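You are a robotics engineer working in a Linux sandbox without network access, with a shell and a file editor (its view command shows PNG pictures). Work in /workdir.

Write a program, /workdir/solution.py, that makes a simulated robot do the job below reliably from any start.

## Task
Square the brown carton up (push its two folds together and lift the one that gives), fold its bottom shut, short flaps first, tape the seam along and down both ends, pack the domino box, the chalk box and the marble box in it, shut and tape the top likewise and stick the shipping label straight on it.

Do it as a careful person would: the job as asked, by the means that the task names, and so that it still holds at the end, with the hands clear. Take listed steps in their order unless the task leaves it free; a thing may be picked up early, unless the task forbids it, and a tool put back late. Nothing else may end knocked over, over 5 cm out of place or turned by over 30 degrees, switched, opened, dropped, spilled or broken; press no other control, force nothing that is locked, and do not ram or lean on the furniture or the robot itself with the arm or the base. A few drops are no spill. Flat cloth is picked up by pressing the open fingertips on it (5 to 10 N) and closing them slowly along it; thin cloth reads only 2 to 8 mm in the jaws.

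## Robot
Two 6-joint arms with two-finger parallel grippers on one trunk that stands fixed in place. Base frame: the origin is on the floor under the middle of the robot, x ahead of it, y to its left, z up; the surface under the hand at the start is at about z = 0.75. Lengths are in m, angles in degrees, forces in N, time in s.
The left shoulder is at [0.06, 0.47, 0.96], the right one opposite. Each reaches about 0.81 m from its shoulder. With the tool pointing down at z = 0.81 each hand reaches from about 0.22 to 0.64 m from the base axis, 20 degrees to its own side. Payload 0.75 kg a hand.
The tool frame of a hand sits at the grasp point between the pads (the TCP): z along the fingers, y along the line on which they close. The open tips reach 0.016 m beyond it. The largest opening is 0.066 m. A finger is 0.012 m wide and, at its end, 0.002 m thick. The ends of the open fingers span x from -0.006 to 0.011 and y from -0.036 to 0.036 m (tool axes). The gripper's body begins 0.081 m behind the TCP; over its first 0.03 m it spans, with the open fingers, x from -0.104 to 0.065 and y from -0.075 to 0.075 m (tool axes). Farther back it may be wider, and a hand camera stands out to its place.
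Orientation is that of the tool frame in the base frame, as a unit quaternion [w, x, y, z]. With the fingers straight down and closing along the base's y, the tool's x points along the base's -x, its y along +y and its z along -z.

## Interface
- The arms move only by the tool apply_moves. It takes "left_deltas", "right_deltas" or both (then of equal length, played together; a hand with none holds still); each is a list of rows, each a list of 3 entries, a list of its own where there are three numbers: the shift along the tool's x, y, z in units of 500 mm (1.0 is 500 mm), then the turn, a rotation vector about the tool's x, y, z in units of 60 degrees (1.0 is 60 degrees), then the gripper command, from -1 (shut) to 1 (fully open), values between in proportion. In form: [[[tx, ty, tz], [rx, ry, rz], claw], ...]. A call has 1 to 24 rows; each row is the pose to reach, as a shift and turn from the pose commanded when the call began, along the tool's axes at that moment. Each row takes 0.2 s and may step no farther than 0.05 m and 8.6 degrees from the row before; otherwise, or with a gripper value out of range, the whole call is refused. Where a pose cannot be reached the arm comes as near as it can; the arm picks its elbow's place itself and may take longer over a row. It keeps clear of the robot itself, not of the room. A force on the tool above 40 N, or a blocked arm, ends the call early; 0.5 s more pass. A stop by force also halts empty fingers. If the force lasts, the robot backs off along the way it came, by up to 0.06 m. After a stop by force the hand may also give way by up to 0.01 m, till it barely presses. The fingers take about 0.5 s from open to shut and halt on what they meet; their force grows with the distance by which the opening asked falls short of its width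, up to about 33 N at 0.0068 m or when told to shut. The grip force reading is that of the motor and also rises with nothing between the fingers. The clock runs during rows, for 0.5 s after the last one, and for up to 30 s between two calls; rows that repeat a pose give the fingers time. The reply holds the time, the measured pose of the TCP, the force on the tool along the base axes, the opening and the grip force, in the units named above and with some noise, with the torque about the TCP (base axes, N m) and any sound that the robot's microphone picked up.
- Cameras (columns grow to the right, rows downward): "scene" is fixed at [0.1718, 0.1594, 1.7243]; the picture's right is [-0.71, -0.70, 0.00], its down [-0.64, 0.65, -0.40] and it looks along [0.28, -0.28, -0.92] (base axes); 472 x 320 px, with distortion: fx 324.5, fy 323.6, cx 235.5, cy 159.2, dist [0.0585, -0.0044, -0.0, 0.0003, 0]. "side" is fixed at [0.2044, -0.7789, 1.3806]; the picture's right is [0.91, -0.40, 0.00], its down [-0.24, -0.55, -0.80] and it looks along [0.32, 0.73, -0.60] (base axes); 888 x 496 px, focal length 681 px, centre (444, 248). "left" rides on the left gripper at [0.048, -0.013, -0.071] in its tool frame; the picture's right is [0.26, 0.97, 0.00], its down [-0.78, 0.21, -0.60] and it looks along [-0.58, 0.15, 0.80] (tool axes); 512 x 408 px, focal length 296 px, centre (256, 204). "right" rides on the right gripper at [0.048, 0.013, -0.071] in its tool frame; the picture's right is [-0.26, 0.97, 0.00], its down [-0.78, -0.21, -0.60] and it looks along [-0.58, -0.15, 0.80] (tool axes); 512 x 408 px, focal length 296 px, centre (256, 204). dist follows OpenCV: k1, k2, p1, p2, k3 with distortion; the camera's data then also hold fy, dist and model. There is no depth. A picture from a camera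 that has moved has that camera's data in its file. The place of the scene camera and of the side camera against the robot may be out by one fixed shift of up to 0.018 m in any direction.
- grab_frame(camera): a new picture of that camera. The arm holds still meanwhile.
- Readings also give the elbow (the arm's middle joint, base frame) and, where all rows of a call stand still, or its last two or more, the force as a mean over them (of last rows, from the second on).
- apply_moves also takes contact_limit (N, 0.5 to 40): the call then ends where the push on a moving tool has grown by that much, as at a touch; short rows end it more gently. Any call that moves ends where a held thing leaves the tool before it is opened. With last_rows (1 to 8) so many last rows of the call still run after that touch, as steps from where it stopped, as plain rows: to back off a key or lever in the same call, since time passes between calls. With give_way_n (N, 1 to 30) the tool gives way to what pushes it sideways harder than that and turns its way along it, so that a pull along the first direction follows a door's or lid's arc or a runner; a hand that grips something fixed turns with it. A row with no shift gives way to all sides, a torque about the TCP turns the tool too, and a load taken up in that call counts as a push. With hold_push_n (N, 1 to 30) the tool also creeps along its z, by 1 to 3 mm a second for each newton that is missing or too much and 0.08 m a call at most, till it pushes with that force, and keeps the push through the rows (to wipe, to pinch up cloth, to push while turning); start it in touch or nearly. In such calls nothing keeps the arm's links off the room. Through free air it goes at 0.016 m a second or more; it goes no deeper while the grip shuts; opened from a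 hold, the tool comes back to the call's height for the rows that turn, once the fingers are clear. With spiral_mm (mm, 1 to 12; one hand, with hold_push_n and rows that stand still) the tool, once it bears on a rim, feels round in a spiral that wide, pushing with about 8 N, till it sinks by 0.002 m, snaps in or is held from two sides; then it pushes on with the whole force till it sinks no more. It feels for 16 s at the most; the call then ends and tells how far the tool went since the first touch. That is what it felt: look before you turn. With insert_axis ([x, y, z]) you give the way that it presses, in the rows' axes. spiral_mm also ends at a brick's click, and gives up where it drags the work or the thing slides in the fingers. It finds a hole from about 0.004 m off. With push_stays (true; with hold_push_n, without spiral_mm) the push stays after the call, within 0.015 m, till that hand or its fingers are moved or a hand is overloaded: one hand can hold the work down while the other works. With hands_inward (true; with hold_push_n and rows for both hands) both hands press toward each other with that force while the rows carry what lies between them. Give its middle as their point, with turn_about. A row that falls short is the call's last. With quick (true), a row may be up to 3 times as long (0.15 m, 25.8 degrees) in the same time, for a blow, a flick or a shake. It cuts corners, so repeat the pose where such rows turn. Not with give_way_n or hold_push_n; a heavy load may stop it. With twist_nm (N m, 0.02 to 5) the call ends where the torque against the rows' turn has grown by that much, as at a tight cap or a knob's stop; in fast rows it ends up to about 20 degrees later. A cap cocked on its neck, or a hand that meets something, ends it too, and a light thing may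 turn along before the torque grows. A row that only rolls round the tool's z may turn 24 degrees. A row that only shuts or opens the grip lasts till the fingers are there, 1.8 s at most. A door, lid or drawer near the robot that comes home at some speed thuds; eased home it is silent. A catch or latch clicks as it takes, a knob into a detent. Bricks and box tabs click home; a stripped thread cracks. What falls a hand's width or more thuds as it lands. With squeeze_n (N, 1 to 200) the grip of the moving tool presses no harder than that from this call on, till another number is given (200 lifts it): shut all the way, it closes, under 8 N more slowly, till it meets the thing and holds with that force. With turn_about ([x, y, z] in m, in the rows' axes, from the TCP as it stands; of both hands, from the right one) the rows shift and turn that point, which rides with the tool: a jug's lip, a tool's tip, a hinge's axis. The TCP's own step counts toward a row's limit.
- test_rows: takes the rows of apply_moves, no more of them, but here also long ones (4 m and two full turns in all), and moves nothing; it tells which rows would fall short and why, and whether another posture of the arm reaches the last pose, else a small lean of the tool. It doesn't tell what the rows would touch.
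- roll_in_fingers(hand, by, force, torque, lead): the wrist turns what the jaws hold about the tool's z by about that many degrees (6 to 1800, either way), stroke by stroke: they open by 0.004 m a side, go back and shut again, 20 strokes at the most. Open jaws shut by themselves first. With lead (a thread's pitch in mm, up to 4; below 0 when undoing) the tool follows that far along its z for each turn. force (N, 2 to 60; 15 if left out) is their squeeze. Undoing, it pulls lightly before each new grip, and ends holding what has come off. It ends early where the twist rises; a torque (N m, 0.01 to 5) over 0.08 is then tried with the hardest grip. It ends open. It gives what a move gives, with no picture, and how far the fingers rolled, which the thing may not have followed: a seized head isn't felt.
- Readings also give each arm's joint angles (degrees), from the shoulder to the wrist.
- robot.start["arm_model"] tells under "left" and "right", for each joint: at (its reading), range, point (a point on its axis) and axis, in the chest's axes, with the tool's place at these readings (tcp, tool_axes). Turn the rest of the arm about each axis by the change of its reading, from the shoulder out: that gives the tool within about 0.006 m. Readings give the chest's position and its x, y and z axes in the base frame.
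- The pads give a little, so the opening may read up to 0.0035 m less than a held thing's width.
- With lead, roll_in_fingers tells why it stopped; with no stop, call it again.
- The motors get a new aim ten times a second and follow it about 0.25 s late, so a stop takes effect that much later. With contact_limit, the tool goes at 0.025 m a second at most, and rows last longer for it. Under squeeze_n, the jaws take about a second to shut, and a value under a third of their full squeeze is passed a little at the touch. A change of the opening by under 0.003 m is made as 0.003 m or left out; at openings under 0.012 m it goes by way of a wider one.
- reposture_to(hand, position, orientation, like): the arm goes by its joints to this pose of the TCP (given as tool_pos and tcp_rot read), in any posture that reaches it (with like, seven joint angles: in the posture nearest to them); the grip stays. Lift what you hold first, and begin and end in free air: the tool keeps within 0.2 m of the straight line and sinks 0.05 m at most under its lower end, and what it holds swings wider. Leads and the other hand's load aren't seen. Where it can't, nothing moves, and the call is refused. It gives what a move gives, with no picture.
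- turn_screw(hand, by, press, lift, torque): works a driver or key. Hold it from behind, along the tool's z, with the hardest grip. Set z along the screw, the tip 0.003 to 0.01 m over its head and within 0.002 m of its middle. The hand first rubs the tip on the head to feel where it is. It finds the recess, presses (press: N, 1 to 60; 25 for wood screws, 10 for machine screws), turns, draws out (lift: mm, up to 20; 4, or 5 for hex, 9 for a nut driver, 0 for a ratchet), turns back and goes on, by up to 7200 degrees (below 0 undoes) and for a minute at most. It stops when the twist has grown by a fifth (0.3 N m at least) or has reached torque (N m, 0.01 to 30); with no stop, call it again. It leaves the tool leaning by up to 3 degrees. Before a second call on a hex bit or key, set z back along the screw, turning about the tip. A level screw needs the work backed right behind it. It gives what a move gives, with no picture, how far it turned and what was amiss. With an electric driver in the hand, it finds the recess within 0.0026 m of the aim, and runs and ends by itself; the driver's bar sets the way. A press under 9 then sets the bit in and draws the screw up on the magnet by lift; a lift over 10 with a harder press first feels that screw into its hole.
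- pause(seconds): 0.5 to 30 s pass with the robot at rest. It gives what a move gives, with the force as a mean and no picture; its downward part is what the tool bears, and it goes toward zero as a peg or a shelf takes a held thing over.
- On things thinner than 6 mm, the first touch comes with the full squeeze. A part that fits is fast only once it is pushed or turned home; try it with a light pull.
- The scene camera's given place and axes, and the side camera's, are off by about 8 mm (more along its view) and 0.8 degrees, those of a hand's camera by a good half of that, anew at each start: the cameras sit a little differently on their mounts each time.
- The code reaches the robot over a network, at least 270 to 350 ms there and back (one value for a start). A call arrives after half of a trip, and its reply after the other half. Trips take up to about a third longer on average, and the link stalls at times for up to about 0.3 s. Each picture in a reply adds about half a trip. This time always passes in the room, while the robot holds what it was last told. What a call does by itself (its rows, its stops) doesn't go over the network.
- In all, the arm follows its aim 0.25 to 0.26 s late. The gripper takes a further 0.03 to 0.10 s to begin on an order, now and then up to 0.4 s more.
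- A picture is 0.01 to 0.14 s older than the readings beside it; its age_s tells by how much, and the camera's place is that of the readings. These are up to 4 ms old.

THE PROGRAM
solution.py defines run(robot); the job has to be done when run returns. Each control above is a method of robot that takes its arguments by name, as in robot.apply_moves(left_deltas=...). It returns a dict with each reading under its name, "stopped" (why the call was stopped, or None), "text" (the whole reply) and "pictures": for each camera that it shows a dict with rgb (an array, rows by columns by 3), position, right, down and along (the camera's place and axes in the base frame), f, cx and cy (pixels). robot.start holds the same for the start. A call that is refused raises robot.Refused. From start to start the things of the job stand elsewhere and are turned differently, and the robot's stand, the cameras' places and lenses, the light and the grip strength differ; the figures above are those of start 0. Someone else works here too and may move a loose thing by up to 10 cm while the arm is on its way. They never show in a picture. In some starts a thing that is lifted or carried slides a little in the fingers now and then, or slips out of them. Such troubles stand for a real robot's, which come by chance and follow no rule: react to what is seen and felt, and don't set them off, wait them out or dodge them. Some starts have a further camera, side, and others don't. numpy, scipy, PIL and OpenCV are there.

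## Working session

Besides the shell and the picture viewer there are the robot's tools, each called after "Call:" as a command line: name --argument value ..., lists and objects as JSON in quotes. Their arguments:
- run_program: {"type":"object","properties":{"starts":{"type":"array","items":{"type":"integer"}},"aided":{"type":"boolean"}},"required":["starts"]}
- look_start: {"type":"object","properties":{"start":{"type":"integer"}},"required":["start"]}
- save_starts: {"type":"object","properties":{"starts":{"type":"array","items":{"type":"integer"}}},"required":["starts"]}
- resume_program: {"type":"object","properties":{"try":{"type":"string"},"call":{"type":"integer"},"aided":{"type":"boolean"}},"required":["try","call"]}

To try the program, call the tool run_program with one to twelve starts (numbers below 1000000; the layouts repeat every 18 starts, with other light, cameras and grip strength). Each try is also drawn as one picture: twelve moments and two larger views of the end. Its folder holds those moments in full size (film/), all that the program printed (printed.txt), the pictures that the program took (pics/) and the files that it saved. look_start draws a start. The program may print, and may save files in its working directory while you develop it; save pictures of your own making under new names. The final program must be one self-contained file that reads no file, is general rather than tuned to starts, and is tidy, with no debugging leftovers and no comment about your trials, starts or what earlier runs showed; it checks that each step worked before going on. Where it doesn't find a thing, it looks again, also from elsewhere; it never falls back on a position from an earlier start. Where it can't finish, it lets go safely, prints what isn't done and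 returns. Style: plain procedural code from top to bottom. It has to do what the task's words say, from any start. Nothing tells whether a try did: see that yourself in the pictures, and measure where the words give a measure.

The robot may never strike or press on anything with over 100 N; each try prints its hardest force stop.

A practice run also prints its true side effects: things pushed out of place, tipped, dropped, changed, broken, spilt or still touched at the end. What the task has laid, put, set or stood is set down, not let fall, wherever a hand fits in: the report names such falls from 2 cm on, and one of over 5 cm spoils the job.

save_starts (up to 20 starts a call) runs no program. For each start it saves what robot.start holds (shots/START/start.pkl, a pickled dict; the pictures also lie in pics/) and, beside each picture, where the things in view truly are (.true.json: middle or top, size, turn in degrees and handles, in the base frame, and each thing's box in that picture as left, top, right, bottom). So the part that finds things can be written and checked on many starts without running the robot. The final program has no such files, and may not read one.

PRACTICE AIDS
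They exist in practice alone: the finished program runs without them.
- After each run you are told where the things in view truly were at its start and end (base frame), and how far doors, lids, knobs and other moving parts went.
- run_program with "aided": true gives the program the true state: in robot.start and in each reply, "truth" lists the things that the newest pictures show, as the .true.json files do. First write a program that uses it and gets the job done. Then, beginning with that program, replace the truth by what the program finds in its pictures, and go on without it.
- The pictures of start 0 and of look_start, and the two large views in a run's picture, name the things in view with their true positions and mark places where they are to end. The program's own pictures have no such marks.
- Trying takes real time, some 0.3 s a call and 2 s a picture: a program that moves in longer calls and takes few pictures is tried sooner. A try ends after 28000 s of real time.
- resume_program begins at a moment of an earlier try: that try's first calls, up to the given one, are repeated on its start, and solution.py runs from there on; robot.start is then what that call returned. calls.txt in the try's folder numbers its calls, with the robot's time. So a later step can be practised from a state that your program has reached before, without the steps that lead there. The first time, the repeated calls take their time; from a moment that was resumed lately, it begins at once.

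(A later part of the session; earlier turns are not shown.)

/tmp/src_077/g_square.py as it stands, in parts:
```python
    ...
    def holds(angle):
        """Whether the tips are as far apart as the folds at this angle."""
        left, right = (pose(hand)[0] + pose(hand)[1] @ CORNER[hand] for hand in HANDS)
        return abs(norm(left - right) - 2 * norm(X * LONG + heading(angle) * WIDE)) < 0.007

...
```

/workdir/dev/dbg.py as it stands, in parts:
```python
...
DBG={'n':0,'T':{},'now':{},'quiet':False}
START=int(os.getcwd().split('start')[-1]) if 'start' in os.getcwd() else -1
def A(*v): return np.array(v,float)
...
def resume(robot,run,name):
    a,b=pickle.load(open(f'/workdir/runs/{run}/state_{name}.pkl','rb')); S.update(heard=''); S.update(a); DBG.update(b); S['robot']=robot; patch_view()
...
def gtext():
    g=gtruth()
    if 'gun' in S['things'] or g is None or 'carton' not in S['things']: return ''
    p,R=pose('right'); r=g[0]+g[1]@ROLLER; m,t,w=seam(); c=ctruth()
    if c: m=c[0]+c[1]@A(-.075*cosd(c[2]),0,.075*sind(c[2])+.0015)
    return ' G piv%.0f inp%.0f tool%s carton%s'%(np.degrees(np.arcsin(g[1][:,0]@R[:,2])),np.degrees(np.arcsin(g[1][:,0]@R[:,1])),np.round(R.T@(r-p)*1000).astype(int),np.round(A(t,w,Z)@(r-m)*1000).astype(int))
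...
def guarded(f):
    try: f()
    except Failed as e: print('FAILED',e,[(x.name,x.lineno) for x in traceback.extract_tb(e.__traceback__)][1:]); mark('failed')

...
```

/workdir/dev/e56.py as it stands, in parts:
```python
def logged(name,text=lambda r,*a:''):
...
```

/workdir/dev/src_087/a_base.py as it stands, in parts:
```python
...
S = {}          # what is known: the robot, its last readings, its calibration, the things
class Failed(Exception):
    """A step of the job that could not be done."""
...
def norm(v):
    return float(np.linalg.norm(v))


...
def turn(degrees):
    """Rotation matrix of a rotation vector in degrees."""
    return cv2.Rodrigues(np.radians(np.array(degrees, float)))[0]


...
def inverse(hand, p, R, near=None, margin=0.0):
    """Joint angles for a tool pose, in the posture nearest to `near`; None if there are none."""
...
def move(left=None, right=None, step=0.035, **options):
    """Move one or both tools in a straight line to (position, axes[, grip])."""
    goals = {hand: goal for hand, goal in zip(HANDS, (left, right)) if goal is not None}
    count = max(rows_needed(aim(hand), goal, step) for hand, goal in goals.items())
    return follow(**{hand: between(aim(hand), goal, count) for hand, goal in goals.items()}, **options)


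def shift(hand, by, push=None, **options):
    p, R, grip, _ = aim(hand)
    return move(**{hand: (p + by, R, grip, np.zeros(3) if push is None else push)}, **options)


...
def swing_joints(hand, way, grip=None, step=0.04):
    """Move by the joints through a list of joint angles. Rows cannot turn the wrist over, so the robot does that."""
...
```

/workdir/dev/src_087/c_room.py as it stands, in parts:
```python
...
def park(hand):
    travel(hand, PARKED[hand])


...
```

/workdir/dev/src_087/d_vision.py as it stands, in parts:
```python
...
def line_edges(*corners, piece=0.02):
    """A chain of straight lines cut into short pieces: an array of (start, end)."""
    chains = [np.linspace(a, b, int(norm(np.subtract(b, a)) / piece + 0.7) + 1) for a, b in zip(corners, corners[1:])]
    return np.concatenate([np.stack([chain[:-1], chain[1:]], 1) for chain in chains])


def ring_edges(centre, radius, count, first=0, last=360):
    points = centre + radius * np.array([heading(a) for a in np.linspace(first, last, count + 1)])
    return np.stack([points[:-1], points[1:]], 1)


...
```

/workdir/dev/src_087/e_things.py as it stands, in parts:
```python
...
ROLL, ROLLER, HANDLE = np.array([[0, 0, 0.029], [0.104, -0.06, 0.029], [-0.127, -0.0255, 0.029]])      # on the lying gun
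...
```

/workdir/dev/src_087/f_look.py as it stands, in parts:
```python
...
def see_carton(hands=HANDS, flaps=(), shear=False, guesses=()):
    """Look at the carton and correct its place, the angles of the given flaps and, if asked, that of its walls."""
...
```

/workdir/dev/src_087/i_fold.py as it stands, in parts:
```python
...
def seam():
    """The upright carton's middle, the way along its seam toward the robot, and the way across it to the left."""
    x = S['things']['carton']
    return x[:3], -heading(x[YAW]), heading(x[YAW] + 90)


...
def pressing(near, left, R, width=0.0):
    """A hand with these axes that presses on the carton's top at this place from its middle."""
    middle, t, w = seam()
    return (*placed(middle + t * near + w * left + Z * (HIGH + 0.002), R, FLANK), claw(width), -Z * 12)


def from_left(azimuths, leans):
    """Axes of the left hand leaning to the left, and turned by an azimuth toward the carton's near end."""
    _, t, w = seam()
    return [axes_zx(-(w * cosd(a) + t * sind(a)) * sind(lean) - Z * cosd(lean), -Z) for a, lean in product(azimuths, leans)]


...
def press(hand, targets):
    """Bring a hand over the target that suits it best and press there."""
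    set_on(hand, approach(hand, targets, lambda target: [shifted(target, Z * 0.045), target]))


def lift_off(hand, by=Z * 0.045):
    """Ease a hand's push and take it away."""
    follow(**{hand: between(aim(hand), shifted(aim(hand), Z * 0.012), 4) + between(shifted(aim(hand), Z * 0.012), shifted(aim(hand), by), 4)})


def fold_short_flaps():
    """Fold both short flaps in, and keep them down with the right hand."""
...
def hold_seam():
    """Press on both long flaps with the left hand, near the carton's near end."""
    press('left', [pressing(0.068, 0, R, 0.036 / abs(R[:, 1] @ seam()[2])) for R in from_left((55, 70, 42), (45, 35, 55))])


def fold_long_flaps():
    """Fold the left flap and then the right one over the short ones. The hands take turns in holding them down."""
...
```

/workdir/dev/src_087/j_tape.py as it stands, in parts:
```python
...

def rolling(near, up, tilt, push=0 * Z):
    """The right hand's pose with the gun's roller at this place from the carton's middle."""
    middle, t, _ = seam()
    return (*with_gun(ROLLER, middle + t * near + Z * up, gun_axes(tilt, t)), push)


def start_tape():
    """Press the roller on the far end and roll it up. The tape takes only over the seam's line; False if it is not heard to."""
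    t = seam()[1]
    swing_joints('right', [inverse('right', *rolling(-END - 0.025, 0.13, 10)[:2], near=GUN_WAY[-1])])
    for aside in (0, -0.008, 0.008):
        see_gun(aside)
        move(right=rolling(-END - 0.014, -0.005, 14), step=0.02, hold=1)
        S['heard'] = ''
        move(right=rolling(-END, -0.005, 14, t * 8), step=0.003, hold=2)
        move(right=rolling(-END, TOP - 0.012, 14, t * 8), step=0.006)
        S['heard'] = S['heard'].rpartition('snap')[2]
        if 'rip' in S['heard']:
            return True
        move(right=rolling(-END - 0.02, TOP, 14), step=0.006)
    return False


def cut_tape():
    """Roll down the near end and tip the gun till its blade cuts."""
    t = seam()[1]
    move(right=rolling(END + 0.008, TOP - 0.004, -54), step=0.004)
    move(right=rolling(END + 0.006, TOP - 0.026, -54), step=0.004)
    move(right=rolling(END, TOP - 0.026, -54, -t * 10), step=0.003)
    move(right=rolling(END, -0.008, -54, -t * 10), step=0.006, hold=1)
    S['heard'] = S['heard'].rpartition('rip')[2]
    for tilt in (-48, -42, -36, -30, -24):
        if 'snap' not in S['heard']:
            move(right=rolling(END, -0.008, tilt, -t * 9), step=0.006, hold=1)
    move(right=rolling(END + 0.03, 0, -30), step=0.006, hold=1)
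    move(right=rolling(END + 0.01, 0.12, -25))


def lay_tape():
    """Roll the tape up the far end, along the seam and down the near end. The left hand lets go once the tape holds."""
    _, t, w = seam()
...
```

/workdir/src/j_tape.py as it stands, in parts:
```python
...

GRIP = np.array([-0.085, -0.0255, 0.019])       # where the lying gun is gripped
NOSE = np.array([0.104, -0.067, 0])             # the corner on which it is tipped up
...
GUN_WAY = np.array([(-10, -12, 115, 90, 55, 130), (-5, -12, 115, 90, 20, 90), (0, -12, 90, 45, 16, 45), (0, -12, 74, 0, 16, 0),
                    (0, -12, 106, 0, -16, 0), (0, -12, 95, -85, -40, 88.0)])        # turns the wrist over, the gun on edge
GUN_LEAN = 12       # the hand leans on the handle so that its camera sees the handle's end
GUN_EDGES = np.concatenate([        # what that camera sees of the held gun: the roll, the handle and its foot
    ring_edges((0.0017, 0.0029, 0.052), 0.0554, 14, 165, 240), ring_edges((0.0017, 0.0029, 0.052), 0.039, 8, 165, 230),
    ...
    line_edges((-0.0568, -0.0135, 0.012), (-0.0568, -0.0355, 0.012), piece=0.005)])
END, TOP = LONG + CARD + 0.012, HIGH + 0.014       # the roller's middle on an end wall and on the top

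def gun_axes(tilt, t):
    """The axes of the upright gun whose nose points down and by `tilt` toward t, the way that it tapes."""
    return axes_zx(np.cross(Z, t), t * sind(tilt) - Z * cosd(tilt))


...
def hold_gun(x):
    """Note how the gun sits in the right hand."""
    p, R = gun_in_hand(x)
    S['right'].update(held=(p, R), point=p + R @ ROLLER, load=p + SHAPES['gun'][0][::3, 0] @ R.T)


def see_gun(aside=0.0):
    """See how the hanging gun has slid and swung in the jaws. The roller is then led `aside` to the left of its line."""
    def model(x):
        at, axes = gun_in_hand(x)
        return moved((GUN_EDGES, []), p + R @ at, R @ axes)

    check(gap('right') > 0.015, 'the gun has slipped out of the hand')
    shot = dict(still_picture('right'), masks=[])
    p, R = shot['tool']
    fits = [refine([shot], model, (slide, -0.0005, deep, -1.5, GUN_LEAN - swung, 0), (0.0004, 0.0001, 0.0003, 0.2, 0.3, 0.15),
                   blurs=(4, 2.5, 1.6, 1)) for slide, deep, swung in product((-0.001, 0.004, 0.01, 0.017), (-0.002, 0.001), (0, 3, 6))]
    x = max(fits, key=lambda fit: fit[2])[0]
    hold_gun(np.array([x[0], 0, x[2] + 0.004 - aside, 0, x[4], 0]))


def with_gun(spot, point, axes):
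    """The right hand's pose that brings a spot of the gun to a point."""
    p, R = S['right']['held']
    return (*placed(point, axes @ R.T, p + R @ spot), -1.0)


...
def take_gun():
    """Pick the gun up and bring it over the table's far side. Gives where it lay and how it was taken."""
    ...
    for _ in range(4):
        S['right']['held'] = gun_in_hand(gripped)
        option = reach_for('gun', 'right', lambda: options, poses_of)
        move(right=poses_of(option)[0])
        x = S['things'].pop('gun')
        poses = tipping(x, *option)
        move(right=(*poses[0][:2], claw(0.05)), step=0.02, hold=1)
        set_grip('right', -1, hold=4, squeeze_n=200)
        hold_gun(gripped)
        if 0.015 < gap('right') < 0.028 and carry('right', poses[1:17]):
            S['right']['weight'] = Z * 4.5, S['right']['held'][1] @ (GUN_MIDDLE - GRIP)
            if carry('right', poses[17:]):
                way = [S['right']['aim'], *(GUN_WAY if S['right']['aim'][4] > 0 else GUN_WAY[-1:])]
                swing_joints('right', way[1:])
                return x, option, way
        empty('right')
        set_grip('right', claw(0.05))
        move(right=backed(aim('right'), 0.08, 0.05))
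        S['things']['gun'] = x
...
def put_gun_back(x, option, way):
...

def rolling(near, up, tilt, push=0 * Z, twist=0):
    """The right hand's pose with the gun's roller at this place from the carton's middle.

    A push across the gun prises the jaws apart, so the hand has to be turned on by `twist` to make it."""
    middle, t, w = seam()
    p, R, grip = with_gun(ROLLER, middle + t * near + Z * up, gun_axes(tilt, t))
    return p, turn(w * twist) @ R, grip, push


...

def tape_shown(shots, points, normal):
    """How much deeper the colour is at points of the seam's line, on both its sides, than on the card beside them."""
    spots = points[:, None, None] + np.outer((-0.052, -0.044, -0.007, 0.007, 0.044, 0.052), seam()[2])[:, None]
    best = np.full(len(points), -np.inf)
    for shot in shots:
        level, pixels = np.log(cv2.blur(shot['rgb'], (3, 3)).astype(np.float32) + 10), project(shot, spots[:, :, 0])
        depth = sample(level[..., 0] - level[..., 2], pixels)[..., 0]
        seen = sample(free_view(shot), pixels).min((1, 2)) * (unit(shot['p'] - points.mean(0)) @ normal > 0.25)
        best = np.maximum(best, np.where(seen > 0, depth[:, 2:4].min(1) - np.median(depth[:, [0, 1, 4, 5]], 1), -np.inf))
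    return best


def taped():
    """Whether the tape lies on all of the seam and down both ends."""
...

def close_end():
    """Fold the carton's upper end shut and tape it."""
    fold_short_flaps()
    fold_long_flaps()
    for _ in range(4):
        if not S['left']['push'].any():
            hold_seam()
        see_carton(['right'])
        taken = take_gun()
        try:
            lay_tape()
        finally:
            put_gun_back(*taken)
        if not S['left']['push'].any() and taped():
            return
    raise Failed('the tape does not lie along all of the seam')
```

```bash
cd /workdir; cat runs/091_start24/printed.txt | cut -c1-170; cat runs/092_start24/printed.txt | cut -c1-200; cat src/c_room.py
```

```text
free T-0.01 g21.6   G piv-9 inp1 tool[186  40 -50] carton[-141   11   -2]
press6 T-0.63 g22.8   G piv-8 inp-8 tool[191  10 -49] carton[-127   12   -4]
roll T-0.53 g22.8 heard: rip  G piv-8 inp-9 tool[191   9 -50] carton[-125   11   25]
ease T-0.18 g22.2   G piv-8 inp-7 tool[192  15 -48] carton[-125   14   34]
up0.050 T-0.20 g22.2   G piv-8 inp-7 tool[192  16 -48] carton[-125   12   44]
over T-0.48 g21.9   G piv-8 inp-7 tool[191  15 -50] carton[-126    9   39]
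down T-0.19 g21.9   G piv-8 inp-7 tool[192  16 -46] carton[-126    9   21]
top T-1.05 g28.8 heard: rip, rip, rip  G piv-5 inp-22 tool[191 -35 -38] carton[-116   16   61]
FAILED the left hand does not bear on the carton as it should [('part', 2362), ('press', 1644), ('set_on', 1639), ('check_bearing', 1631), ('check', 20)]
free T0.04 g21.6   G piv-5 inp1 tool[189  42 -37] carton[-141   -1   -4]
press6 T-0.61 g23.4   G piv-4 inp-8 tool[196  12 -33] carton[-125    4   -3]
roll T-0.46 g24.0   G piv-4 inp-9 tool[196   6 -33] carton[-127    4   24]
press11 T-0.74 g25.2 heard: rip  G piv-3 inp-14 tool[197  -8 -31] carton[-127    6   -5]
roll T-0.49 g25.5   G piv-3 inp-14 tool[197 -10 -32] carton[-126    4   22]
press16 T-0.87 g26.7 heard: rip  G piv-3 inp-18 tool[198 -22 -31] carton[-125    6   -5]
roll T-0.77 g27.0   G piv-3 inp-18 tool[197 -23 -30] carton[-125    5   22]
press20 T-1.00 g28.2 heard: rip  G piv-3 inp-22 tool[197 -36 -31] carton[-127    6   -7]
roll T-0.96 g28.5 heard: rip  G piv-3 inp-21 tool[196 -35 -30] carton[-126    5   21]
wall T-0.89 g28.5 heard: rip  G piv-3 inp-22 tool[196 -35 -31] carton[-127    4   41]
corner T-0.05 g21.9   G piv-1 inp0 tool[201  39 -26] carton[-99  12  73]
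high T0.02 g21.9   G piv-2 inp0 tool[201  38 -27] carton[-119    8   82]
over T-0.11 g21.9   G piv-1 inp1 tool[200  40 -26] carton[-92  12  79]
over2 T0.09 g21.9   G piv-2 inp0 tool[200  40 -27] carton[-89  11  65]
down T0.40 g22.5 heard: rip  G piv-5 inp5 tool[195  55 -37] carton[-78   1  65]
top T-0.37 g21.9 heard: rip, rip  G piv-6 inp-0 tool[193  39 -40] carton[-32  -3  65]
top T-0.49 g24.0 heard: rip, rip  G piv-5 inp-9 tool[194   9 -35] carton[39  0 64]
top T-0.16 g23.7   G piv-5 inp-8 tool[194  12 -33] carton[100   0  63]
c1 T0.24 g21.9   G piv-7 inp1 tool[190  42 -38] carton[130   1  58]
c2 T0.29 g21.9   G piv-6 inp1 tool[190  41 -37] carton[129   5  41]
c3 T0.69 g24.6   G piv-7 inp12 tool[180  77 -42] carton[127  -3  27]
c4 T0.52 g24.6 heard: snap  G piv-8 inp12 tool[180  78 -42] carton[125  -1 -15]
cut-48 T0.56 g24.6   G piv-8 inp13 tool[179  80 -43] carton[127  -5 -19]
cut-42 T0.56 g24.6   G piv-7 inp13 tool[179  80 -42] carton[130  -3 -16]
cut-36 T0.66 g24.9   G piv-8 inp13 tool[180  81 -42] carton[136  -1 -13]
cut-30 T0.79 g25.8   G piv-8 inp15 tool[175  89 -45] carton[145   0 -10]
cut-24 T0.83 g26.7   G piv-8 inp18 tool[171  97 -45] carton[154   0  -5]
off T0.15 g24.9   G piv-3 inp12 tool[184  80 -28] carton[189  10 -14]
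up T0.12 g24.3   G piv-1 inp11 tool[189  74 -20] carton[165  19 105]
False


# ---------------------------------------------------------------- room to move

def block(centre, size, R=np.eye(3)):
    return np.array(centre, float), R, np.array(size, float) / 2


def outline(low, high, spacing=0.022):
    """Points along the edges of a box."""
    lines = [np.linspace(a, b, int(abs(b - a) / spacing) + 2) for a, b in zip(low, high)]
    grid = np.stack(np.meshgrid(*lines, indexing='ij'), -1).reshape(-1, 3)
    return grid[((grid == np.array(low)) | (grid == np.array(high))).sum(1) >= 2]


TRUNK = [block([-0.07, 0, 0.80], [0.52, 1.4, 0.08]), block([0, 0, 1.3], [0.07, 0.07, 1.0])]
HOUSING = np.vstack([outline([-0.017, -0.075, -0.097], [0.017, 0.075, -0.078]),
                     outline([0.02, -0.03, -0.092], [0.068, 0.03, -0.068]),
                     outline([-0.104, -0.026, -0.14], [-0.035, 0.026, -0.09]),
                     outline([-0.035, -0.028, -0.24], [0.028, 0.028, -0.1], 0.035)])
FINGER = np.array([[x, y, z] for z, xs, ys in ((0.016, (-0.003, 0.008), (0.002,)), (-0.003, (-0.01, 0.013), (0, 0.01)),
                                               (-0.022, (-0.018, 0.019), (0, 0.018)), (-0.04, (-0.025, 0.025), (0.005, 0.025)),
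                                               (-0.06, (-0.025, 0.025), (0.005, 0.03))) for x in xs for y in ys])
FINGER_ROOT = np.array([[-0.03, 0.0, -0.085], [-0.03, 0.05, -0.085], [0.02, 0.04, -0.05]])
PARKED = {'left': np.array([25.0, -25, 125, 0, 75, 20]), 'right': np.array([25.0, -25, 125, 0, 75, 20])}


def gripper_points(width):
    finger = FINGER + [0, width / 2, 0]
    return np.vstack([finger, finger * [1, -1, 1], HOUSING])


def body(hand, q, grip=None):
    """Points on a hand, its forearm and what it holds, with a radius for each."""
    elbow, wrist, p, R = links(hand, q)
    points = gripper_points(gap(hand) if grip is None else (grip + 1) * 0.033)
    points = p + (points if S[hand]['load'] is None else np.vstack([points, S[hand]['load']])) @ R.T
    return np.vstack([points, np.linspace(wrist, elbow, 9)]), np.r_[np.zeros(len(points)), np.full(9, 0.045)]


def room(*without):
    """The blocks of everything known to stand around."""
    boxes = TRUNK + [block([0.7, 0, S['table'] - 0.05], [1.2, 2, 0.1])] * ('table' not in without)
    return boxes + [box for name in S['things'] if name not in without for box in shape_at(name)[1]]


def clearance(solid, boxes):
    """The smallest distance of a body from the blocks; below zero where it is in one."""
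    centres, axes, halves = map(np.array, zip(*boxes))
    d = np.abs((solid[0] - centres[:, None]) @ axes) - halves[:, None]
    return float((np.linalg.norm(np.maximum(d, 0), axis=-1) + np.minimum(d.max(-1), 0) - solid[1]).min())


def apart(a, b):
    return float((cdist(a[0], b[0]) - a[1][:, None] - b[1]).min())


def joint_way(hand, poses, first):
    """Joint angles along the poses, beginning in the posture nearest to `first`; None where there is no such way."""
    way, q = [], first
    for target in poses:
        q = inverse(hand, target[0], target[1], near=q, margin=4)
        if q is None or (way and np.abs(q - way[-1]).max() > 110):
            return None
        way.append(q)
    return np.array(way)


def ease(way):
    """Degrees that a way keeps from the joints' ends and from a straight wrist or elbow."""
    return float(min((way - LIMITS[:, 0]).min(), (LIMITS[:, 1] - way).min(), np.abs(way[:, 4]).min() - 12,
                     way[:, 2].min() - 25))


def postures(hand, poses):
    """The ways along the poses with the wrist bent either way."""
    ways = {bend: joint_way(hand, poses, np.array([0, 0, 0, 0, 900 * bend, 0])) for bend in (1, -1)}
    return [way for bend, way in ways.items() if way is not None and (bend * way[:, 4] > 12).all()]


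def effort(a, b):
    """About the seconds that it takes from one set of joint angles to another."""
    return np.linalg.norm((a - b) * [1.4, 1.4, 1.2, 0.7, 0.9, 0.7], axis=-1) / 40


def rate(hand, poses, boxes, wanted=0.02):
    """The best posture for a list of poses: what speaks against it (infinite if it cannot be done), and its joint angles."""
    best = np.inf, None
    for way in postures(hand, poses):
        free = min(clearance(body(hand, q, target[2] if len(target) > 2 else None), boxes) for q, target in zip(way, poses))
        cost = (4 * ramp(ease(way), 16, -8) ** 2 + 6 * max(0, 1 - free / wanted) ** 2 + 0.04 * effort(way[0], S[hand]['aim'])
                + 0.2 * (way[0, 4] * S[hand]['aim'][4] < 0))
        if free > 0 and cost < best[0]:
            best = cost, way
    return best


def choose(hand, options, poses_of, boxes, wanted=0.02):
    """Out of (cost, option) pairs the option whose poses suit the arm best, with its joint angles."""
    best = np.inf, None, None
    for price, option in sorted(options, key=lambda pair: pair[0]):
        if price < best[0]:
            cost, way = rate(hand, poses_of(option), boxes, wanted)
            best = min(best, (price + cost, option, way), key=lambda entry: entry[0])
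    if best[2] is None:
        raise Failed(f'the {hand} arm has no room or no reach')
    return best[1:]


def route(hand, goal, grip):
    """Joint angles to pass on a free way to the goal; None if there is none. The wrist flips only by itself."""
    start, boxes, other = S[hand]['aim'], room(), body(OTHER[hand], joints(OTHER[hand]))

    def free(q):
        solid = body(hand, q, grip)
        return min(clearance(solid, boxes), apart(solid, other) - 0.01)

    def passable(a, b):
        return all(free(q) > min(0.03, *(room_there + 0.05 * effort(q, end) for end, room_there in ends)) - 0.004
                   for q in np.linspace(a, b, int(effort(a, b) * 14) + 2))

    ends, nodes, flips = [(q, free(q)) for q in (start, goal)], [start, goal], []
    if start[4] * goal[4] > 0 and passable(start, goal):
        return [goal]
    for q in (start, goal):
        p, R = forward(hand, q)
        nodes += [inverse(hand, p + by * far, R, q, 6) for by in (Z, -R[:, 2], Z - R[:, 2]) for far in (0.05, 0.11)]
    nodes = nodes[:2] + [q for q in nodes[2:] if q is not None and abs(q[4]) > 16]
    random = np.random.default_rng(0)
    for k in range(500):
        q = start + (goal - start) * random.uniform() + random.normal([0, -15, 5, 0, 0, 0], 12 + k / 15)
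        q = np.clip(q, LIMITS[:, 0] + 12, LIMITS[:, 1] - 12)
        q[4] = 18 if start[4] * goal[4] < 0 and k % 2 else q[4]
        if len(nodes) < 120 and abs(q[4]) >= 18 and q[2] > 35 and free(q) > 0.04:
            flips += [len(nodes)] if q[4] == 18 else []
            nodes += [q, q * [1, 1, 1, 1, -1, 1]] if q[4] == 18 else [q]
    nodes = np.array(nodes)
    cost = np.where(nodes[:, None, 4] * nodes[:, 4] > 0, effort(nodes[:, None], nodes) + 0.3, 0)
    for k in flips:
        cost[k, k + 1] = cost[k + 1, k] = 1
    passed = set()
    for _ in range(600):
        before, path = dijkstra(cost, indices=0, return_predecessors=True)[1], [1]
        if before[1] < 0:
            return None
        while path[0]:
            path.insert(0, before[path[0]])
        for a, b in zip(path, path[1:]):
            if (a, b) not in passed and not passable(nodes[a], nodes[b]):
                cost[a, b] = cost[b, a] = 0
                break
            passed.add((a, b))
        else:
            return list(nodes[path[1:]])


def travel(hand, goal, grip=None):
    """Take an arm to the joint angles `goal`, clear of everything known. An idle other arm may have to give way."""
    other = OTHER[hand]
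    for _ in range(3):
        way = route(hand, goal, grip)
        if way is None and idle(other):
            swing_joints(other, route(other, PARKED[other], None) or [])
            way = route(hand, goal, grip)
        check(way, f'the {hand} arm finds no free way')
        if swing_joints(hand, way, grip) and np.abs(joints(hand) - goal).max() < 12:
            return
        sync(hand)
    raise Failed(f'the {hand} arm is held up on its way')


def park(hand):
    travel(hand, PARKED[hand])


def make_room(hand, way):
    """Park the other arm if it stands idle near the way of this one."""
    other = body(OTHER[hand], joints(OTHER[hand]))
    if idle(OTHER[hand]) and min(apart(body(hand, q), other) for q in way) < 0.05:
        park(OTHER[hand])
```

```bash
cd /workdir && cp -r src dev/src_092 && python - <<'EOF'
s=open('src/j_tape.py').read()
a=s.index("GUN_EDGES = "); b=s.index("END, TOP = ")
s=s[:a]+'''GUN_EDGES = np.concatenate([        # what that camera sees of the held gun: the roll, the handle, its foot and the plate
    ring_edges((0.0015, 0.003, 0.052), 0.0556, 16, 165, 230), ring_edges((0.0015, 0.003, 0.052), 0.0392, 8, 165, 230),
    ring_edges((0.0017, 0.0029, 0.048), 0.0382, 7, 165, 225),
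    line_edges((-0.0604, -0.0147, 0.0185), (-0.063, -0.0126, 0.0368), (-0.0692, -0.0138, 0.0407), (-0.1095, -0.0149, 0.0422), piece=0.005),
    line_edges((-0.1095, -0.0149, 0.0422), (-0.186, -0.0146, 0.042), piece=0.01),
    line_edges((-0.095, -0.0352, 0.03), (-0.178, -0.0353, 0.031), piece=0.01),
    line_edges((-0.191, -0.018, 0.0422), (-0.191, -0.033, 0.0418), piece=0.004),
    line_edges((-0.0575, -0.0138, 0.013), (-0.0575, -0.035, 0.013), piece=0.005),
    line_edges((-0.035, -0.0419, 0.0045), (-0.076, -0.0378, 0.0043), piece=0.005)])
'''+s[b:]
s=s.replace("GRIP = np.array([-0.085, -0.0255, 0.019])","GRIP = np.array([-0.085, -0.0255, 0.021])")
s=s.replace('''(slide, -0.0005, deep, -1.5, GUN_LEAN - swung, 0), (0.0004, 0.0001, 0.0003, 0.2, 0.3, 0.15),
                   blurs=(4, 2.5, 1.6, 1)) for slide, deep, swung in product((-0.001, 0.004, 0.01, 0.017), (-0.002, 0.001), (0, 3, 6))]''',
'''(slide, 0, deep, -1.5, GUN_LEAN - swung, 0), (0.0004, 0.0001, 0.0003, 0.2, 0.3, 0.15),
                   blurs=(4, 2.5, 1.6, 1)) for slide, deep, swung in product((-0.001, 0.005, 0.012), (-0.002, 0.002), (0, 3, 6, 10))]''')
s=s.replace("hold_gun(np.array([x[0], 0, x[2] + 0.004 - aside, 0, x[4], 0]))","hold_gun(np.array([x[0] + 0.002, 0, x[2] + 0.002 - aside, 0, x[4], 0]))")
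s=s.replace("""        hold_gun(gripped)
        if 0.015""","""        hold_gun(gripped)
        S['right']['squeeze'] = max(S['read']['right_grasp_force'], 15)
        if 0.015""")
a=s.index("def rolling("); b=s.index("def tape_shown")
s=s[:a]+'''def rolling(near, up, tilt, push=0 * Z):
    """The right hand's pose with the gun's roller at this place from the carton's middle.

    A push across the gun prises the jaws apart, so the hand is turned on by as much as they give."""
    middle, t, w = seam()
    roller, (lift, bearing) = middle + t * near + Z * up, S['right']['weight']
    p, R, grip = with_gun(ROLLER, roller, gun_axes(tilt, t))
    strain = (np.cross(roller - p, push) + np.cross(R @ bearing, lift)) @ w / S['right']['squeeze']
    twist = np.sign(strain) * np.interp(abs(strain), (0.02, 0.028, 0.035, 0.058), (0, 3, 8, 25))
    return p, turn(w * twist) @ R, grip, push


def roll_tape(first, last, push):
    """Roll between two places with a growing push, and again harder till tape is heard to come off. Gives the last push."""
    for harder in (1, 1.22, 1.45):
        move(right=rolling(*first, push * harder), step=0.004, hold=1)
        S['heard'] = ''
        move(right=rolling(*last, push * harder * 1.16), step=0.006, hold=1)
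        if 'rip' in S['heard'].rpartition('snap')[2]:
            return push * harder * 1.16
    return None


def start_tape():
    """Roll the tape up the far end and lead it over the corner. It takes only on the seam's line; False if it does not."""
    t = seam()[1]
    swing_joints('right', [inverse('right', *rolling(-END - 0.025, 0.13, 10)[:2], near=GUN_WAY[-1])])
    for aside in (0, -0.008, 0.008):
        see_gun(aside)
        move(right=rolling(-END - 0.014, -0.006, 14), step=0.02, hold=1)
        push = roll_tape((-END, -0.006, 14), (-END, 0.032, 14), t * 5.2)
        if push is not None:
            move(right=rolling(-END, TOP - 0.014, 14, push * 1.03), step=0.006)
            move(right=rolling(-END - 0.002, TOP + 0.006, 14), step=0.006, hold=1)
            see_gun(aside)
            move(right=rolling(-END, TOP + 0.013, 12), step=0.005)
            move(right=rolling(-END + 0.027, TOP + 0.008, -10), step=0.012)
            return True
        move(right=rolling(-END - 0.02, TOP, 14), step=0.006)
    return False


def cut_tape():
    """Roll down the near end and tip the gun till its blade cuts."""
    move(right=rolling(END - 0.008, TOP + 0.003, -54), step=0.016)
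    move(right=rolling(END + 0.008, TOP - 0.004, -54), step=0.004)
    move(right=rolling(END + 0.006, TOP - 0.022, -54), step=0.004)
    push = roll_tape((END, TOP - 0.022, -54), (END, -0.006, -54), -seam()[1] * 5.2)
    S['heard'] = ''
    for tilt in (-48, -42, -36, -30, -24):
        if push is not None and 'snap' not in S['heard']:
            move(right=rolling(END, -0.006, tilt, push * 0.85), step=0.008, hold=1)
    move(right=rolling(END + 0.04, 0, -30), step=0.008, hold=1)
    move(right=rolling(END + 0.02, 0.12, -25))


def lay_tape():
    """Roll the tape up the far end, along the seam and down the near end. The left hand lets go once the tape holds."""
    _, t, w = seam()
    if not start_tape() or roll_tape((-END + 0.027, TOP, -10), (-0.025, TOP, -18), -Z * 7.5) is None:
        return shift('right', Z * 0.1)
    lift_off('left', Z * 0.05 + w * 0.06 + t * 0.02)
    press('left', [pressing(0, 0.06, R) for R in from_left((9, 20, 32, -5), (49, 57))])
    roll_tape((-0.025, TOP, -18), (END - 0.014, TOP, -36), -Z * 7.5)
    cut_tape()
    lift_off('left', Z * 0.1 + w * 0.1)
    park('left')


'''+s[b:]
open('src/j_tape.py','w').write(s)
EOF
cat dev/e57.py | sed -n '33,200p'; cat dev/mocks.py | head -80
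```

```text
DRY=True
def still_there(name,hands): return True
_gap=gap
def gap(h):
    st=str(traceback.extract_stack())
    if S[h]['grip']>-1 or sys._getframe(1).f_code.co_name in('body','situated'): return _gap(h)
    if 'pick_box' in st or 'set_box' in st:
        f=sys._getframe()
        while f.f_code.co_name not in('pick_box','set_box'): f=f.f_back
        return ITEMS[f.f_locals['name']][1]
    return 0.02 if 'gun' not in S['things'] else 0.003
if 'flare_flaps' in globals():
    _flare=flare_flaps
    def flare_flaps(): _flare(); note_flaps(left=-25,right=-25)
    _set_box=set_box
    def set_box(h,name,grasp,way): say('      ',h,name,np.round(way[-1],3),'lean %.0f'%np.degrees(np.arccos(-grasp[1][2,2])),'camera %.0f'%grasp[1][0,0]); _set_box(h,name,grasp,way)
    _pick=pick_box
    def pick_box(h,name,*a): IGNORE.add(name); return _pick(h,name,*a)
def seen_grasp(h,name,g): return g
def see_label(*a): return A(0.001,0.003,2)
def taped(): return True
def see_gun(*a): pass
def folds_give(*a): return True
_see=see_carton
def see_carton(hands=HANDS,*a,**k):
    _see([h for h in hands if idle(h)])
    if S['things']['carton'][TILT]>45:
        s=look(hands[-1],points_of('carton')[::6],0.36,60,-X); p,R=forward('right',S['right']['aim']); c=p+R@S['right']['mount'][0]; d=c-S['things']['carton'][:3]
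        say('      end view: slant %.0f azimuth %.0f dist %.2f'%(np.degrees(np.arccos(unit(d)[2])),yaw_of(d),norm(d)),np.round(S['right']['aim']))
```

```bash
cd /workdir && cat dev/e57.py; cat dev/dry.py; cat dev/all.txt; cat dev/mk.sh
```

```text
def see_gun(aside=0): hold_gun(A(.003,0,.004,0,float(os.environ.get('PIV',4.5)),0))
def taped():
    see_carton(); middle,t,w=seam()
    for hand, out in (('left', t), ('right', -t)):
        points = middle + out * (LONG + CARD) + np.outer((0.022, 0.03, 0.038), Z)
        look(hand, np.vstack([points - w * 0.06, points + w * 0.06]), 0.25, 50, out)
    return True
def stages():
    for closed in (False,True):
        S['things']['carton']=upright(closed); note_flaps(near=90,far=90,left=90,right=90)
        for h in HANDS: S[h]['aim']=PARKED[h]
        hold_seam(); taken=take_gun(); lay_tape(); put_gun_back(*taken); taped()
    for n in ITEMS: del S['things'][n]
    stick_label()
# dry.py eN.py run:mark [run:mark ...] [-v] : runs stages() of an experiment on a kinematic mock
import sys,os,traceback,builtins
exec(open('/workdir/dev/u.py').read())
os.makedirs('/tmp/dry',exist_ok=True); os.chdir('/tmp/dry')
exec(open('/workdir/dev/dbg.py').read()); exec(open('/workdir/dev/'+sys.argv[1]).read())
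V='-v' in sys.argv; say=builtins.print
def where(): return '>'.join('%s:%d'%(x.name,x.lineno) for x in traceback.extract_stack()[:-2] if x.filename=='<string>' and x.name not in('<module>','follow','move','sweep','shift','swing_joints','stages','travel','move_exactly'))
def play(tracks,**o):
    worst={}; q5=99; lim=99; parts={n:shape_at(n)[1] for n in S['things'] if n!='carton' and n not in IGNORE}; parts['trunk']=TRUNK
    for k in range(max(map(len,tracks.values()))):
        for h,tr in tracks.items(): S[h]['aim'],S[h]['grip'],S[h]['push']=tr[min(k,len(tr)-1)]
        B={h:body(h,S[h]['aim'],S[h]['grip']) for h in HANDS}
        for h in tracks:
            q=S[h]['aim']; q5=min(q5,abs(q[4])); lim=min(lim,(q-LIMITS[:,0]).min(),(LIMITS[:,1]-q).min(),q[2]-20)
            for n,b in parts.items(): worst[h[0]+':'+n]=min(worst.get(h[0]+':'+n,9),clearance(B[h],b))
        worst['arms']=min(worst.get('arms',9),apart(*B.values()))
    DBG['t']=DBG.get('t',0)+max(map(len,tracks.values()))*.2+1
    bad=' '.join('%s=%.0f'%(k,v*1000) for k,v in worst.items() if v<0.012)+(' q5=%.0f'%q5 if q5<17 and 'travel' not in str(traceback.extract_stack()) else '')+(' lim=%.0f'%lim if lim<6 else '')
    flip=len(tracks)==1 and 'swing_joints' in str(traceback.extract_stack()) and q5<17
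    if flip and not V and bad.strip().startswith('q5'): return True
    if 'worst' in DBG:
        for k,v in [(k,v*1000) for k,v in worst.items()]+[('q5',99 if flip else q5),('lim',lim)]:
            if v<DBG['worst'].get(k,(25,))[0]: DBG['worst'][k]=(v,where().split('>')[-1])
    elif bad.strip() or V: say('   ',where(),bad,[np.round(S[h]['aim']).astype(int).tolist() for h in tracks])
    return True
IGNORE=set()
def call(n,**k): return S['read']
_move=move
def move(*a,**k):
    S['heard']='rip'+' snap'*('cut_tape' in str(traceback.extract_stack())); return _move(*a,**k)
def joints(h): return S[h]['aim']
def gap(h): return (S[h]['grip']+1)*.033
def sync(h): pass
def reposture(h,q,c): S[h]["aim"]=q
def picture(h): return None
def see_carton_again(shots): pass
def see_carton(hands=HANDS,*a,**k):
    for hand in hands: look(hand,points_of('carton')[::6],0.4,32,unit([-0.3,-SIDE[hand],0]))
def locate(name,shots): return True
rep=side=scene=mark=lambda *a,**k:None
if os.path.exists('/workdir/dev/mocks.py'): exec(open('/workdir/dev/mocks.py').read())
for arg in sys.argv[2:]:
    if arg[0]=='-': continue
    r,m=arg.split(':'); S.clear(); state(r,m); patch_view(); DBG['t']=0; t0=time.process_time(); say(r)
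    try: stages(); say('    ok, robot time %.0f cpu %.0f'%(DBG['t'],time.process_time()-t0))
    except Failed as e: say('    FAILED',[(x.name,x.lineno) for x in traceback.extract_tb(e.__traceback__)][2:],e)
009_start0:survey 009_start1:survey 060_start2:survey 060_start3:survey 060_start4:survey 060_start5:survey 060_start6:survey 009_start7:survey 060_start8:survey 084_start9:survey1 084_start13:survey1 084_start17:survey1
#!/bin/bash
# mk.sh experiment.py : solution.py = src + dbg + experiment
cd /workdir; cat $(ls src/[a-z]*.py) dev/dbg.py dev/$1 > solution.py; python -m py_compile solution.py
```

```bash
cd /workdir && sed -i "s/float(os.environ.get('PIV',4.5))/float(os.environ.get('PIV',10))/; s/A(.003,0,.004,0,/A(.004,0,.001,0,/" dev/e57.py && sed -i "s/^def call(n,\*\*k): return S\['read'\]/def call(n,**k): return S['read']\nGRASP=float(os.environ.get('GRASP',33))/; s/patch_view(); DBG\['t'\]=0/patch_view(); S['read']=dict(S.get('read',{}),right_grasp_force=GRASP); DBG['t']=0/; s/+' snap'\*('cut_tape' in str(traceback.extract_stack()))//" dev/dry.py && (PIV=10 GRASP=33 python dev/dry.py e57.py $(cat dev/all.txt | cut -d' ' -f1-7) > /tmp/o.txt 2>&1 & PIV=3 GRASP=21 python dev/dry.py e57.py $(cat dev/all.txt| cut -d' ' -f1-7) > /tmp/n.txt 2>&1; wait); cut -c1-170 /tmp/o.txt | head -70; echo; cut -c1-170 /tmp/n.txt | head -70
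```

```text
009_start0
    stick_label:102>take_label:68>set_grip:342 l:label=1 [[54, 38, 108, -113, 50, 57]]
    stick_label:102>take_label:70 l:label=1 [[56, 31, 112, -108, 50, 52]]
    ok, robot time 368 cpu 3
009_start1
    lay_tape:178>cut_tape:161>roll_tape:131 r:trunk=11 [[75, 24, 146, -4, -86, -61]]
    stick_label:102>take_label:68>set_grip:342 l:label=1 [[51, 29, 132, -127, 56, 74]]
    stick_label:102>take_label:70 l:label=1 [[53, 20, 136, -121, 54, 68]]
    ok, robot time 368 cpu 3
060_start2
    stick_label:102>take_label:68>set_grip:342 l:label=1 [[56, 39, 104, -105, 51, 51]]
    stick_label:102>take_label:70 l:label=1 [[58, 32, 108, -101, 52, 47]]
    ok, robot time 368 cpu 3
060_start3
    stick_label:102>take_label:68>set_grip:342 l:label=1 [[44, 41, 99, -108, 48, 50]]
    stick_label:102>take_label:70 l:label=1 [[46, 34, 103, -103, 49, 45]]
    ok, robot time 365 cpu 3
060_start4
    stick_label:102>take_label:68>set_grip:342 l:label=1 [[47, 45, 90, -99, 50, 42]]
    stick_label:102>take_label:70 l:label=1 [[49, 39, 94, -96, 51, 38]]
    ok, robot time 366 cpu 3
060_start5
    stick_label:102>take_label:68>set_grip:342 l:label=1 [[50, 55, 70, -89, 51, 28]]
    stick_label:102>take_label:70 l:label=1 [[52, 48, 75, -86, 53, 26]]
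    ok, robot time 362 cpu 3
060_start6
    stick_label:102>take_label:67 l:label=12 [[11, 44, 77, 19, 100, 114]]
    stick_label:102>take_label:68>set_grip:342 l:label=0 [[11, 44, 77, 19, 100, 114]]
    stick_label:102>take_label:70 l:label=2 [[10, 43, 70, 19, 108, 116]]
    ok, robot time 370 cpu 3

009_start0
    stick_label:102>take_label:68>set_grip:342 l:label=1 [[54, 38, 108, -113, 50, 57]]
    stick_label:102>take_label:70 l:label=1 [[56, 31, 112, -108, 50, 52]]
    ok, robot time 382 cpu 3
009_start1
    stick_label:102>take_label:68>set_grip:342 l:label=1 [[51, 29, 132, -127, 56, 74]]
    stick_label:102>take_label:70 l:label=1 [[53, 20, 136, -121, 54, 68]]
    ok, robot time 382 cpu 3
060_start2
    stick_label:102>take_label:68>set_grip:342 l:label=1 [[56, 39, 104, -105, 51, 51]]
    stick_label:102>take_label:70 l:label=1 [[58, 32, 108, -101, 52, 47]]
    ok, robot time 381 cpu 3
060_start3
    stick_label:102>take_label:68>set_grip:342 l:label=1 [[44, 41, 99, -108, 48, 50]]
    stick_label:102>take_label:70 l:label=1 [[46, 34, 103, -103, 49, 45]]
    ok, robot time 379 cpu 3
060_start4
    stick_label:102>take_label:68>set_grip:342 l:label=1 [[47, 45, 90, -99, 50, 42]]
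    stick_label:102>take_label:70 l:label=1 [[49, 39, 94, -96, 51, 38]]
    ok, robot time 379 cpu 3
060_start5
    stick_label:102>take_label:68>set_grip:342 l:label=1 [[50, 55, 70, -89, 51, 28]]
    stick_label:102>take_label:70 l:label=1 [[52, 48, 75, -86, 53, 26]]
    ok, robot time 376 cpu 3
060_start6
    stick_label:102>take_label:67 l:label=12 [[11, 44, 77, 19, 100, 114]]
    stick_label:102>take_label:68>set_grip:342 l:label=0 [[11, 44, 77, 19, 100, 114]]
    stick_label:102>take_label:70 l:label=2 [[10, 43, 70, 19, 108, 116]]
    ok, robot time 384 cpu 4
```

```bash
cd /workdir && python - <<'EOF'
s=open('src/j_tape.py').read()
a=s.index("def close_end")
s=s[:a]+'''def tape_seam():
    """Tape the seam of the flaps that the left hand holds down, and again where the tape does not show all along."""
    for _ in range(4):
        if not S['left']['push'].any():
            hold_seam()
        see_carton(['right'])
        taken = take_gun()
        try:
            lay_tape()
        finally:
            put_gun_back(*taken)
        if not S['left']['push'].any() and taped():
            return
    raise Failed('the tape does not lie along all of the seam')


def close_end():
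    """Fold the carton's upper end shut and tape it."""
    fold_short_flaps()
    fold_long_flaps()
    tape_seam()
'''
open('src/j_tape.py','w').write(s)
EOF
cat >> dev/full.py <<'EOF'
logged('roll_tape',lambda r,a,b,p:'%s %s %s %s'%(np.round(A(*b[:2])*1000),r is not None and round(norm(r),1),S['heard'],gtext()))
EOF
cat dev/full.py > dev/e68.py; cat >> dev/e68.py <<'EOF'
def run(robot):
    resume(robot,'087_start%d'%START,'fold_long_flaps1'); DBG['quiet']=True; guarded(tape_seam); print(open('log.txt').read())
EOF
cat dev/e56.py | tail -8; bash dev/mk.sh e68.py; grep fold_long runs/087_start2[245]/marks.txt; sed -n 1,56p dev/dbg.py
```

```text
def _wrap(step):
    def g():
        try: globals()[step.__name__]()
        except Exception as e:
            print('FAILED',repr(e),[(x.name,x.lineno) for x in traceback.extract_tb(e.__traceback__) if x.name!='g'],DBG['n']); mark('failed'); raise
    return g
STEPS=[(n,_wrap(s)) for n,s in STEPS]
DBG['quiet']=True
runs/087_start22/marks.txt:fold_long_flaps1 172 t 368 cpu 42
runs/087_start24/marks.txt:fold_long_flaps1 158 t 355 cpu 40
runs/087_start25/marks.txt:fold_long_flaps1 177 t 410 cpu 43


# ---- dev only
import pickle, os, time, traceback
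np.set_printoptions(precision=4, suppress=True, linewidth=170)
DBG={'n':0,'T':{},'now':{},'quiet':False}
START=int(os.getcwd().split('start')[-1]) if 'start' in os.getcwd() else -1
def A(*v): return np.array(v,float)
_call=call; _picture=picture
def call(name,**kw):
    r=_call(name,**kw); DBG['n']+=1
    if r.get('truth'):
        DBG['now']={t['name']:t for t in r['truth']}; DBG['T'].update(DBG['now'])
    if 'time' in r:
        extra=[l for l in r['text'].split('\n') if not l.startswith(('time','left_','right_','chest','left joints','right joints','stops so far'))]
        if extra and not DBG['quiet']: print('   >>',DBG['n'],[e[:150] for e in extra])
        with open('trace.txt','a') as f:
            where='>'.join(x.name for x in traceback.extract_stack()[:-1] if x.filename.endswith('solution.py') and x.name not in('run','stages','move','swing_joints','play','follow','<module>','call'))
            if extra: f.write('      >> %s %s\n'%([e[:200] for e in extra],[np.round(joints(h)).astype(int).tolist() for h in HANDS]))
            f.write('%d t=%.0f %s %s | %s\n'%(DBG['n'],r['time'],where,' '.join('%s %s e%s F%s g%.1f'%(h[0].upper(),np.round(pose(h)[0]*1000).astype(int),np.round((pose(h)[0]-aim(h)[0])*1000).astype(int),np.round(r[h+'_wrist_force']).astype(int),gap(h)*1000) for h in HANDS if h+'_deltas' in kw),ctext()+gtext()))
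    return r
def picture(hand):
    s=_picture(hand); s['n']=DBG['n']; pickle.dump(dict(s,truth=DBG.get('now'),things=dict(S['things'])),open('shot_%03d.pkl'%DBG['n'],'wb')); return s
def mark(name):
    open('marks.txt','a').write('%s %d t %.0f cpu %.0f\n'%(name,DBG['n'],S['read']['time'],time.process_time())); pickle.dump(({k:v for k,v in S.items() if k!='robot'},DBG),open(f'state_{name}.pkl','wb'))
def resume(robot,run,name):
    a,b=pickle.load(open(f'/workdir/runs/{run}/state_{name}.pkl','rb')); S.update(heard=''); S.update(a); DBG.update(b); S['robot']=robot; patch_view()
def ctruth(T=None):
    """front wall centre, axes (u,v,w), theta, flaps from whatever truth parts are listed"""
    T=T or DBG['now']; P={n[13:]:t for n,t in T.items() if n.startswith('brown carton ') and 'pivot' in t}
    w=[P[n]['now'] for n in('left wall','right wall') if n in P]+[180-P[n]['now'] for n in('back wall',) if n in P]
    t=w[0] if w else DBG.get('theta',90); DBG['theta']=t
    e=A(-cosd(t),0,sind(t)); n=A(sind(t),0,cosd(t)); a=A(.11,0,.0015); b=A(-.11,0,.0015); U,V=X,Y
    M={'left wall':(a+.15*e,-V),'right wall':(b,-V),'back wall':(b+.15*e,-V)}
    for end,s in(('bottom',-1),('top',1)):
        M[f'front {end} flap']=(s*.0505*V,-s*U); M[f'back {end} flap']=(b+.15*e+A(.11,0,.00175)+s*.0505*V,s*U)
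        M[f'left {end} flap']=(a+.075*e+n*.00175+s*.047*V,-s*e); M[f'right {end} flap']=(b+.075*e-n*.00175+s*.047*V,s*e)
    ks=[k for k in P if k in M]
    if len(ks)<2: return None
    F=A(1,-1,1); m=np.array([M[k][0]*F for k in ks]); d=np.array([P[k]['pivot'] for k in ks])
    H=(d-d.mean(0)).T@(m-m.mean(0))+0.01*sum(np.outer(P[k]['axis'],M[k][1]*F) for k in ks)
    Uu,_,Vt=np.linalg.svd(H); R=Uu@np.diag([1,1,np.linalg.det(Uu@Vt)])@Vt
    return d.mean(0)-R@m.mean(0),R*F,t,{''.join(x[0] if x not in('back','bottom') else x[:2] for x in k.split()[:2]):P[k]['now'] for k in ks if 'flap' in k}
def ctext(T=None):
    c=ctruth(T)
    if c is None: return ''
    O,R,t,f=c; mid=O+R@A(-.075*cosd(t),0,.075*sind(t)+.0015)
    return 'C%s y%.1f up%s th%.0f %s'%(np.round(mid*1000).astype(int),wrap(yaw_of(R[:,0] if abs(R[2,0])<.7 else R[:,2]),180),np.round(np.degrees(np.arcsin(R[2]))).astype(int),t,' '.join('%s=%.0f'%kv for kv in sorted(f.items()) if abs(kv[1])>2))
def side():
    if "side" in DBG.get("cams",()): call("grab_frame",camera="side")
def scene(): call('grab_frame',camera='scene')
def gtruth():
    g=DBG['now'].get('red tape gun')
    if not g: return None
    p,R=pose('right'); d=unit(np.array(g['centre'])-g['handles'][0]); z=unit(R[:,2]-d*(d@R[:,2])); a=turn(z*10.3)@d; b=np.cross(-z,a)
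    return np.array(g['centre'])+a*.037+b*.009+z*.029,np.column_stack([a,b,-z])
```

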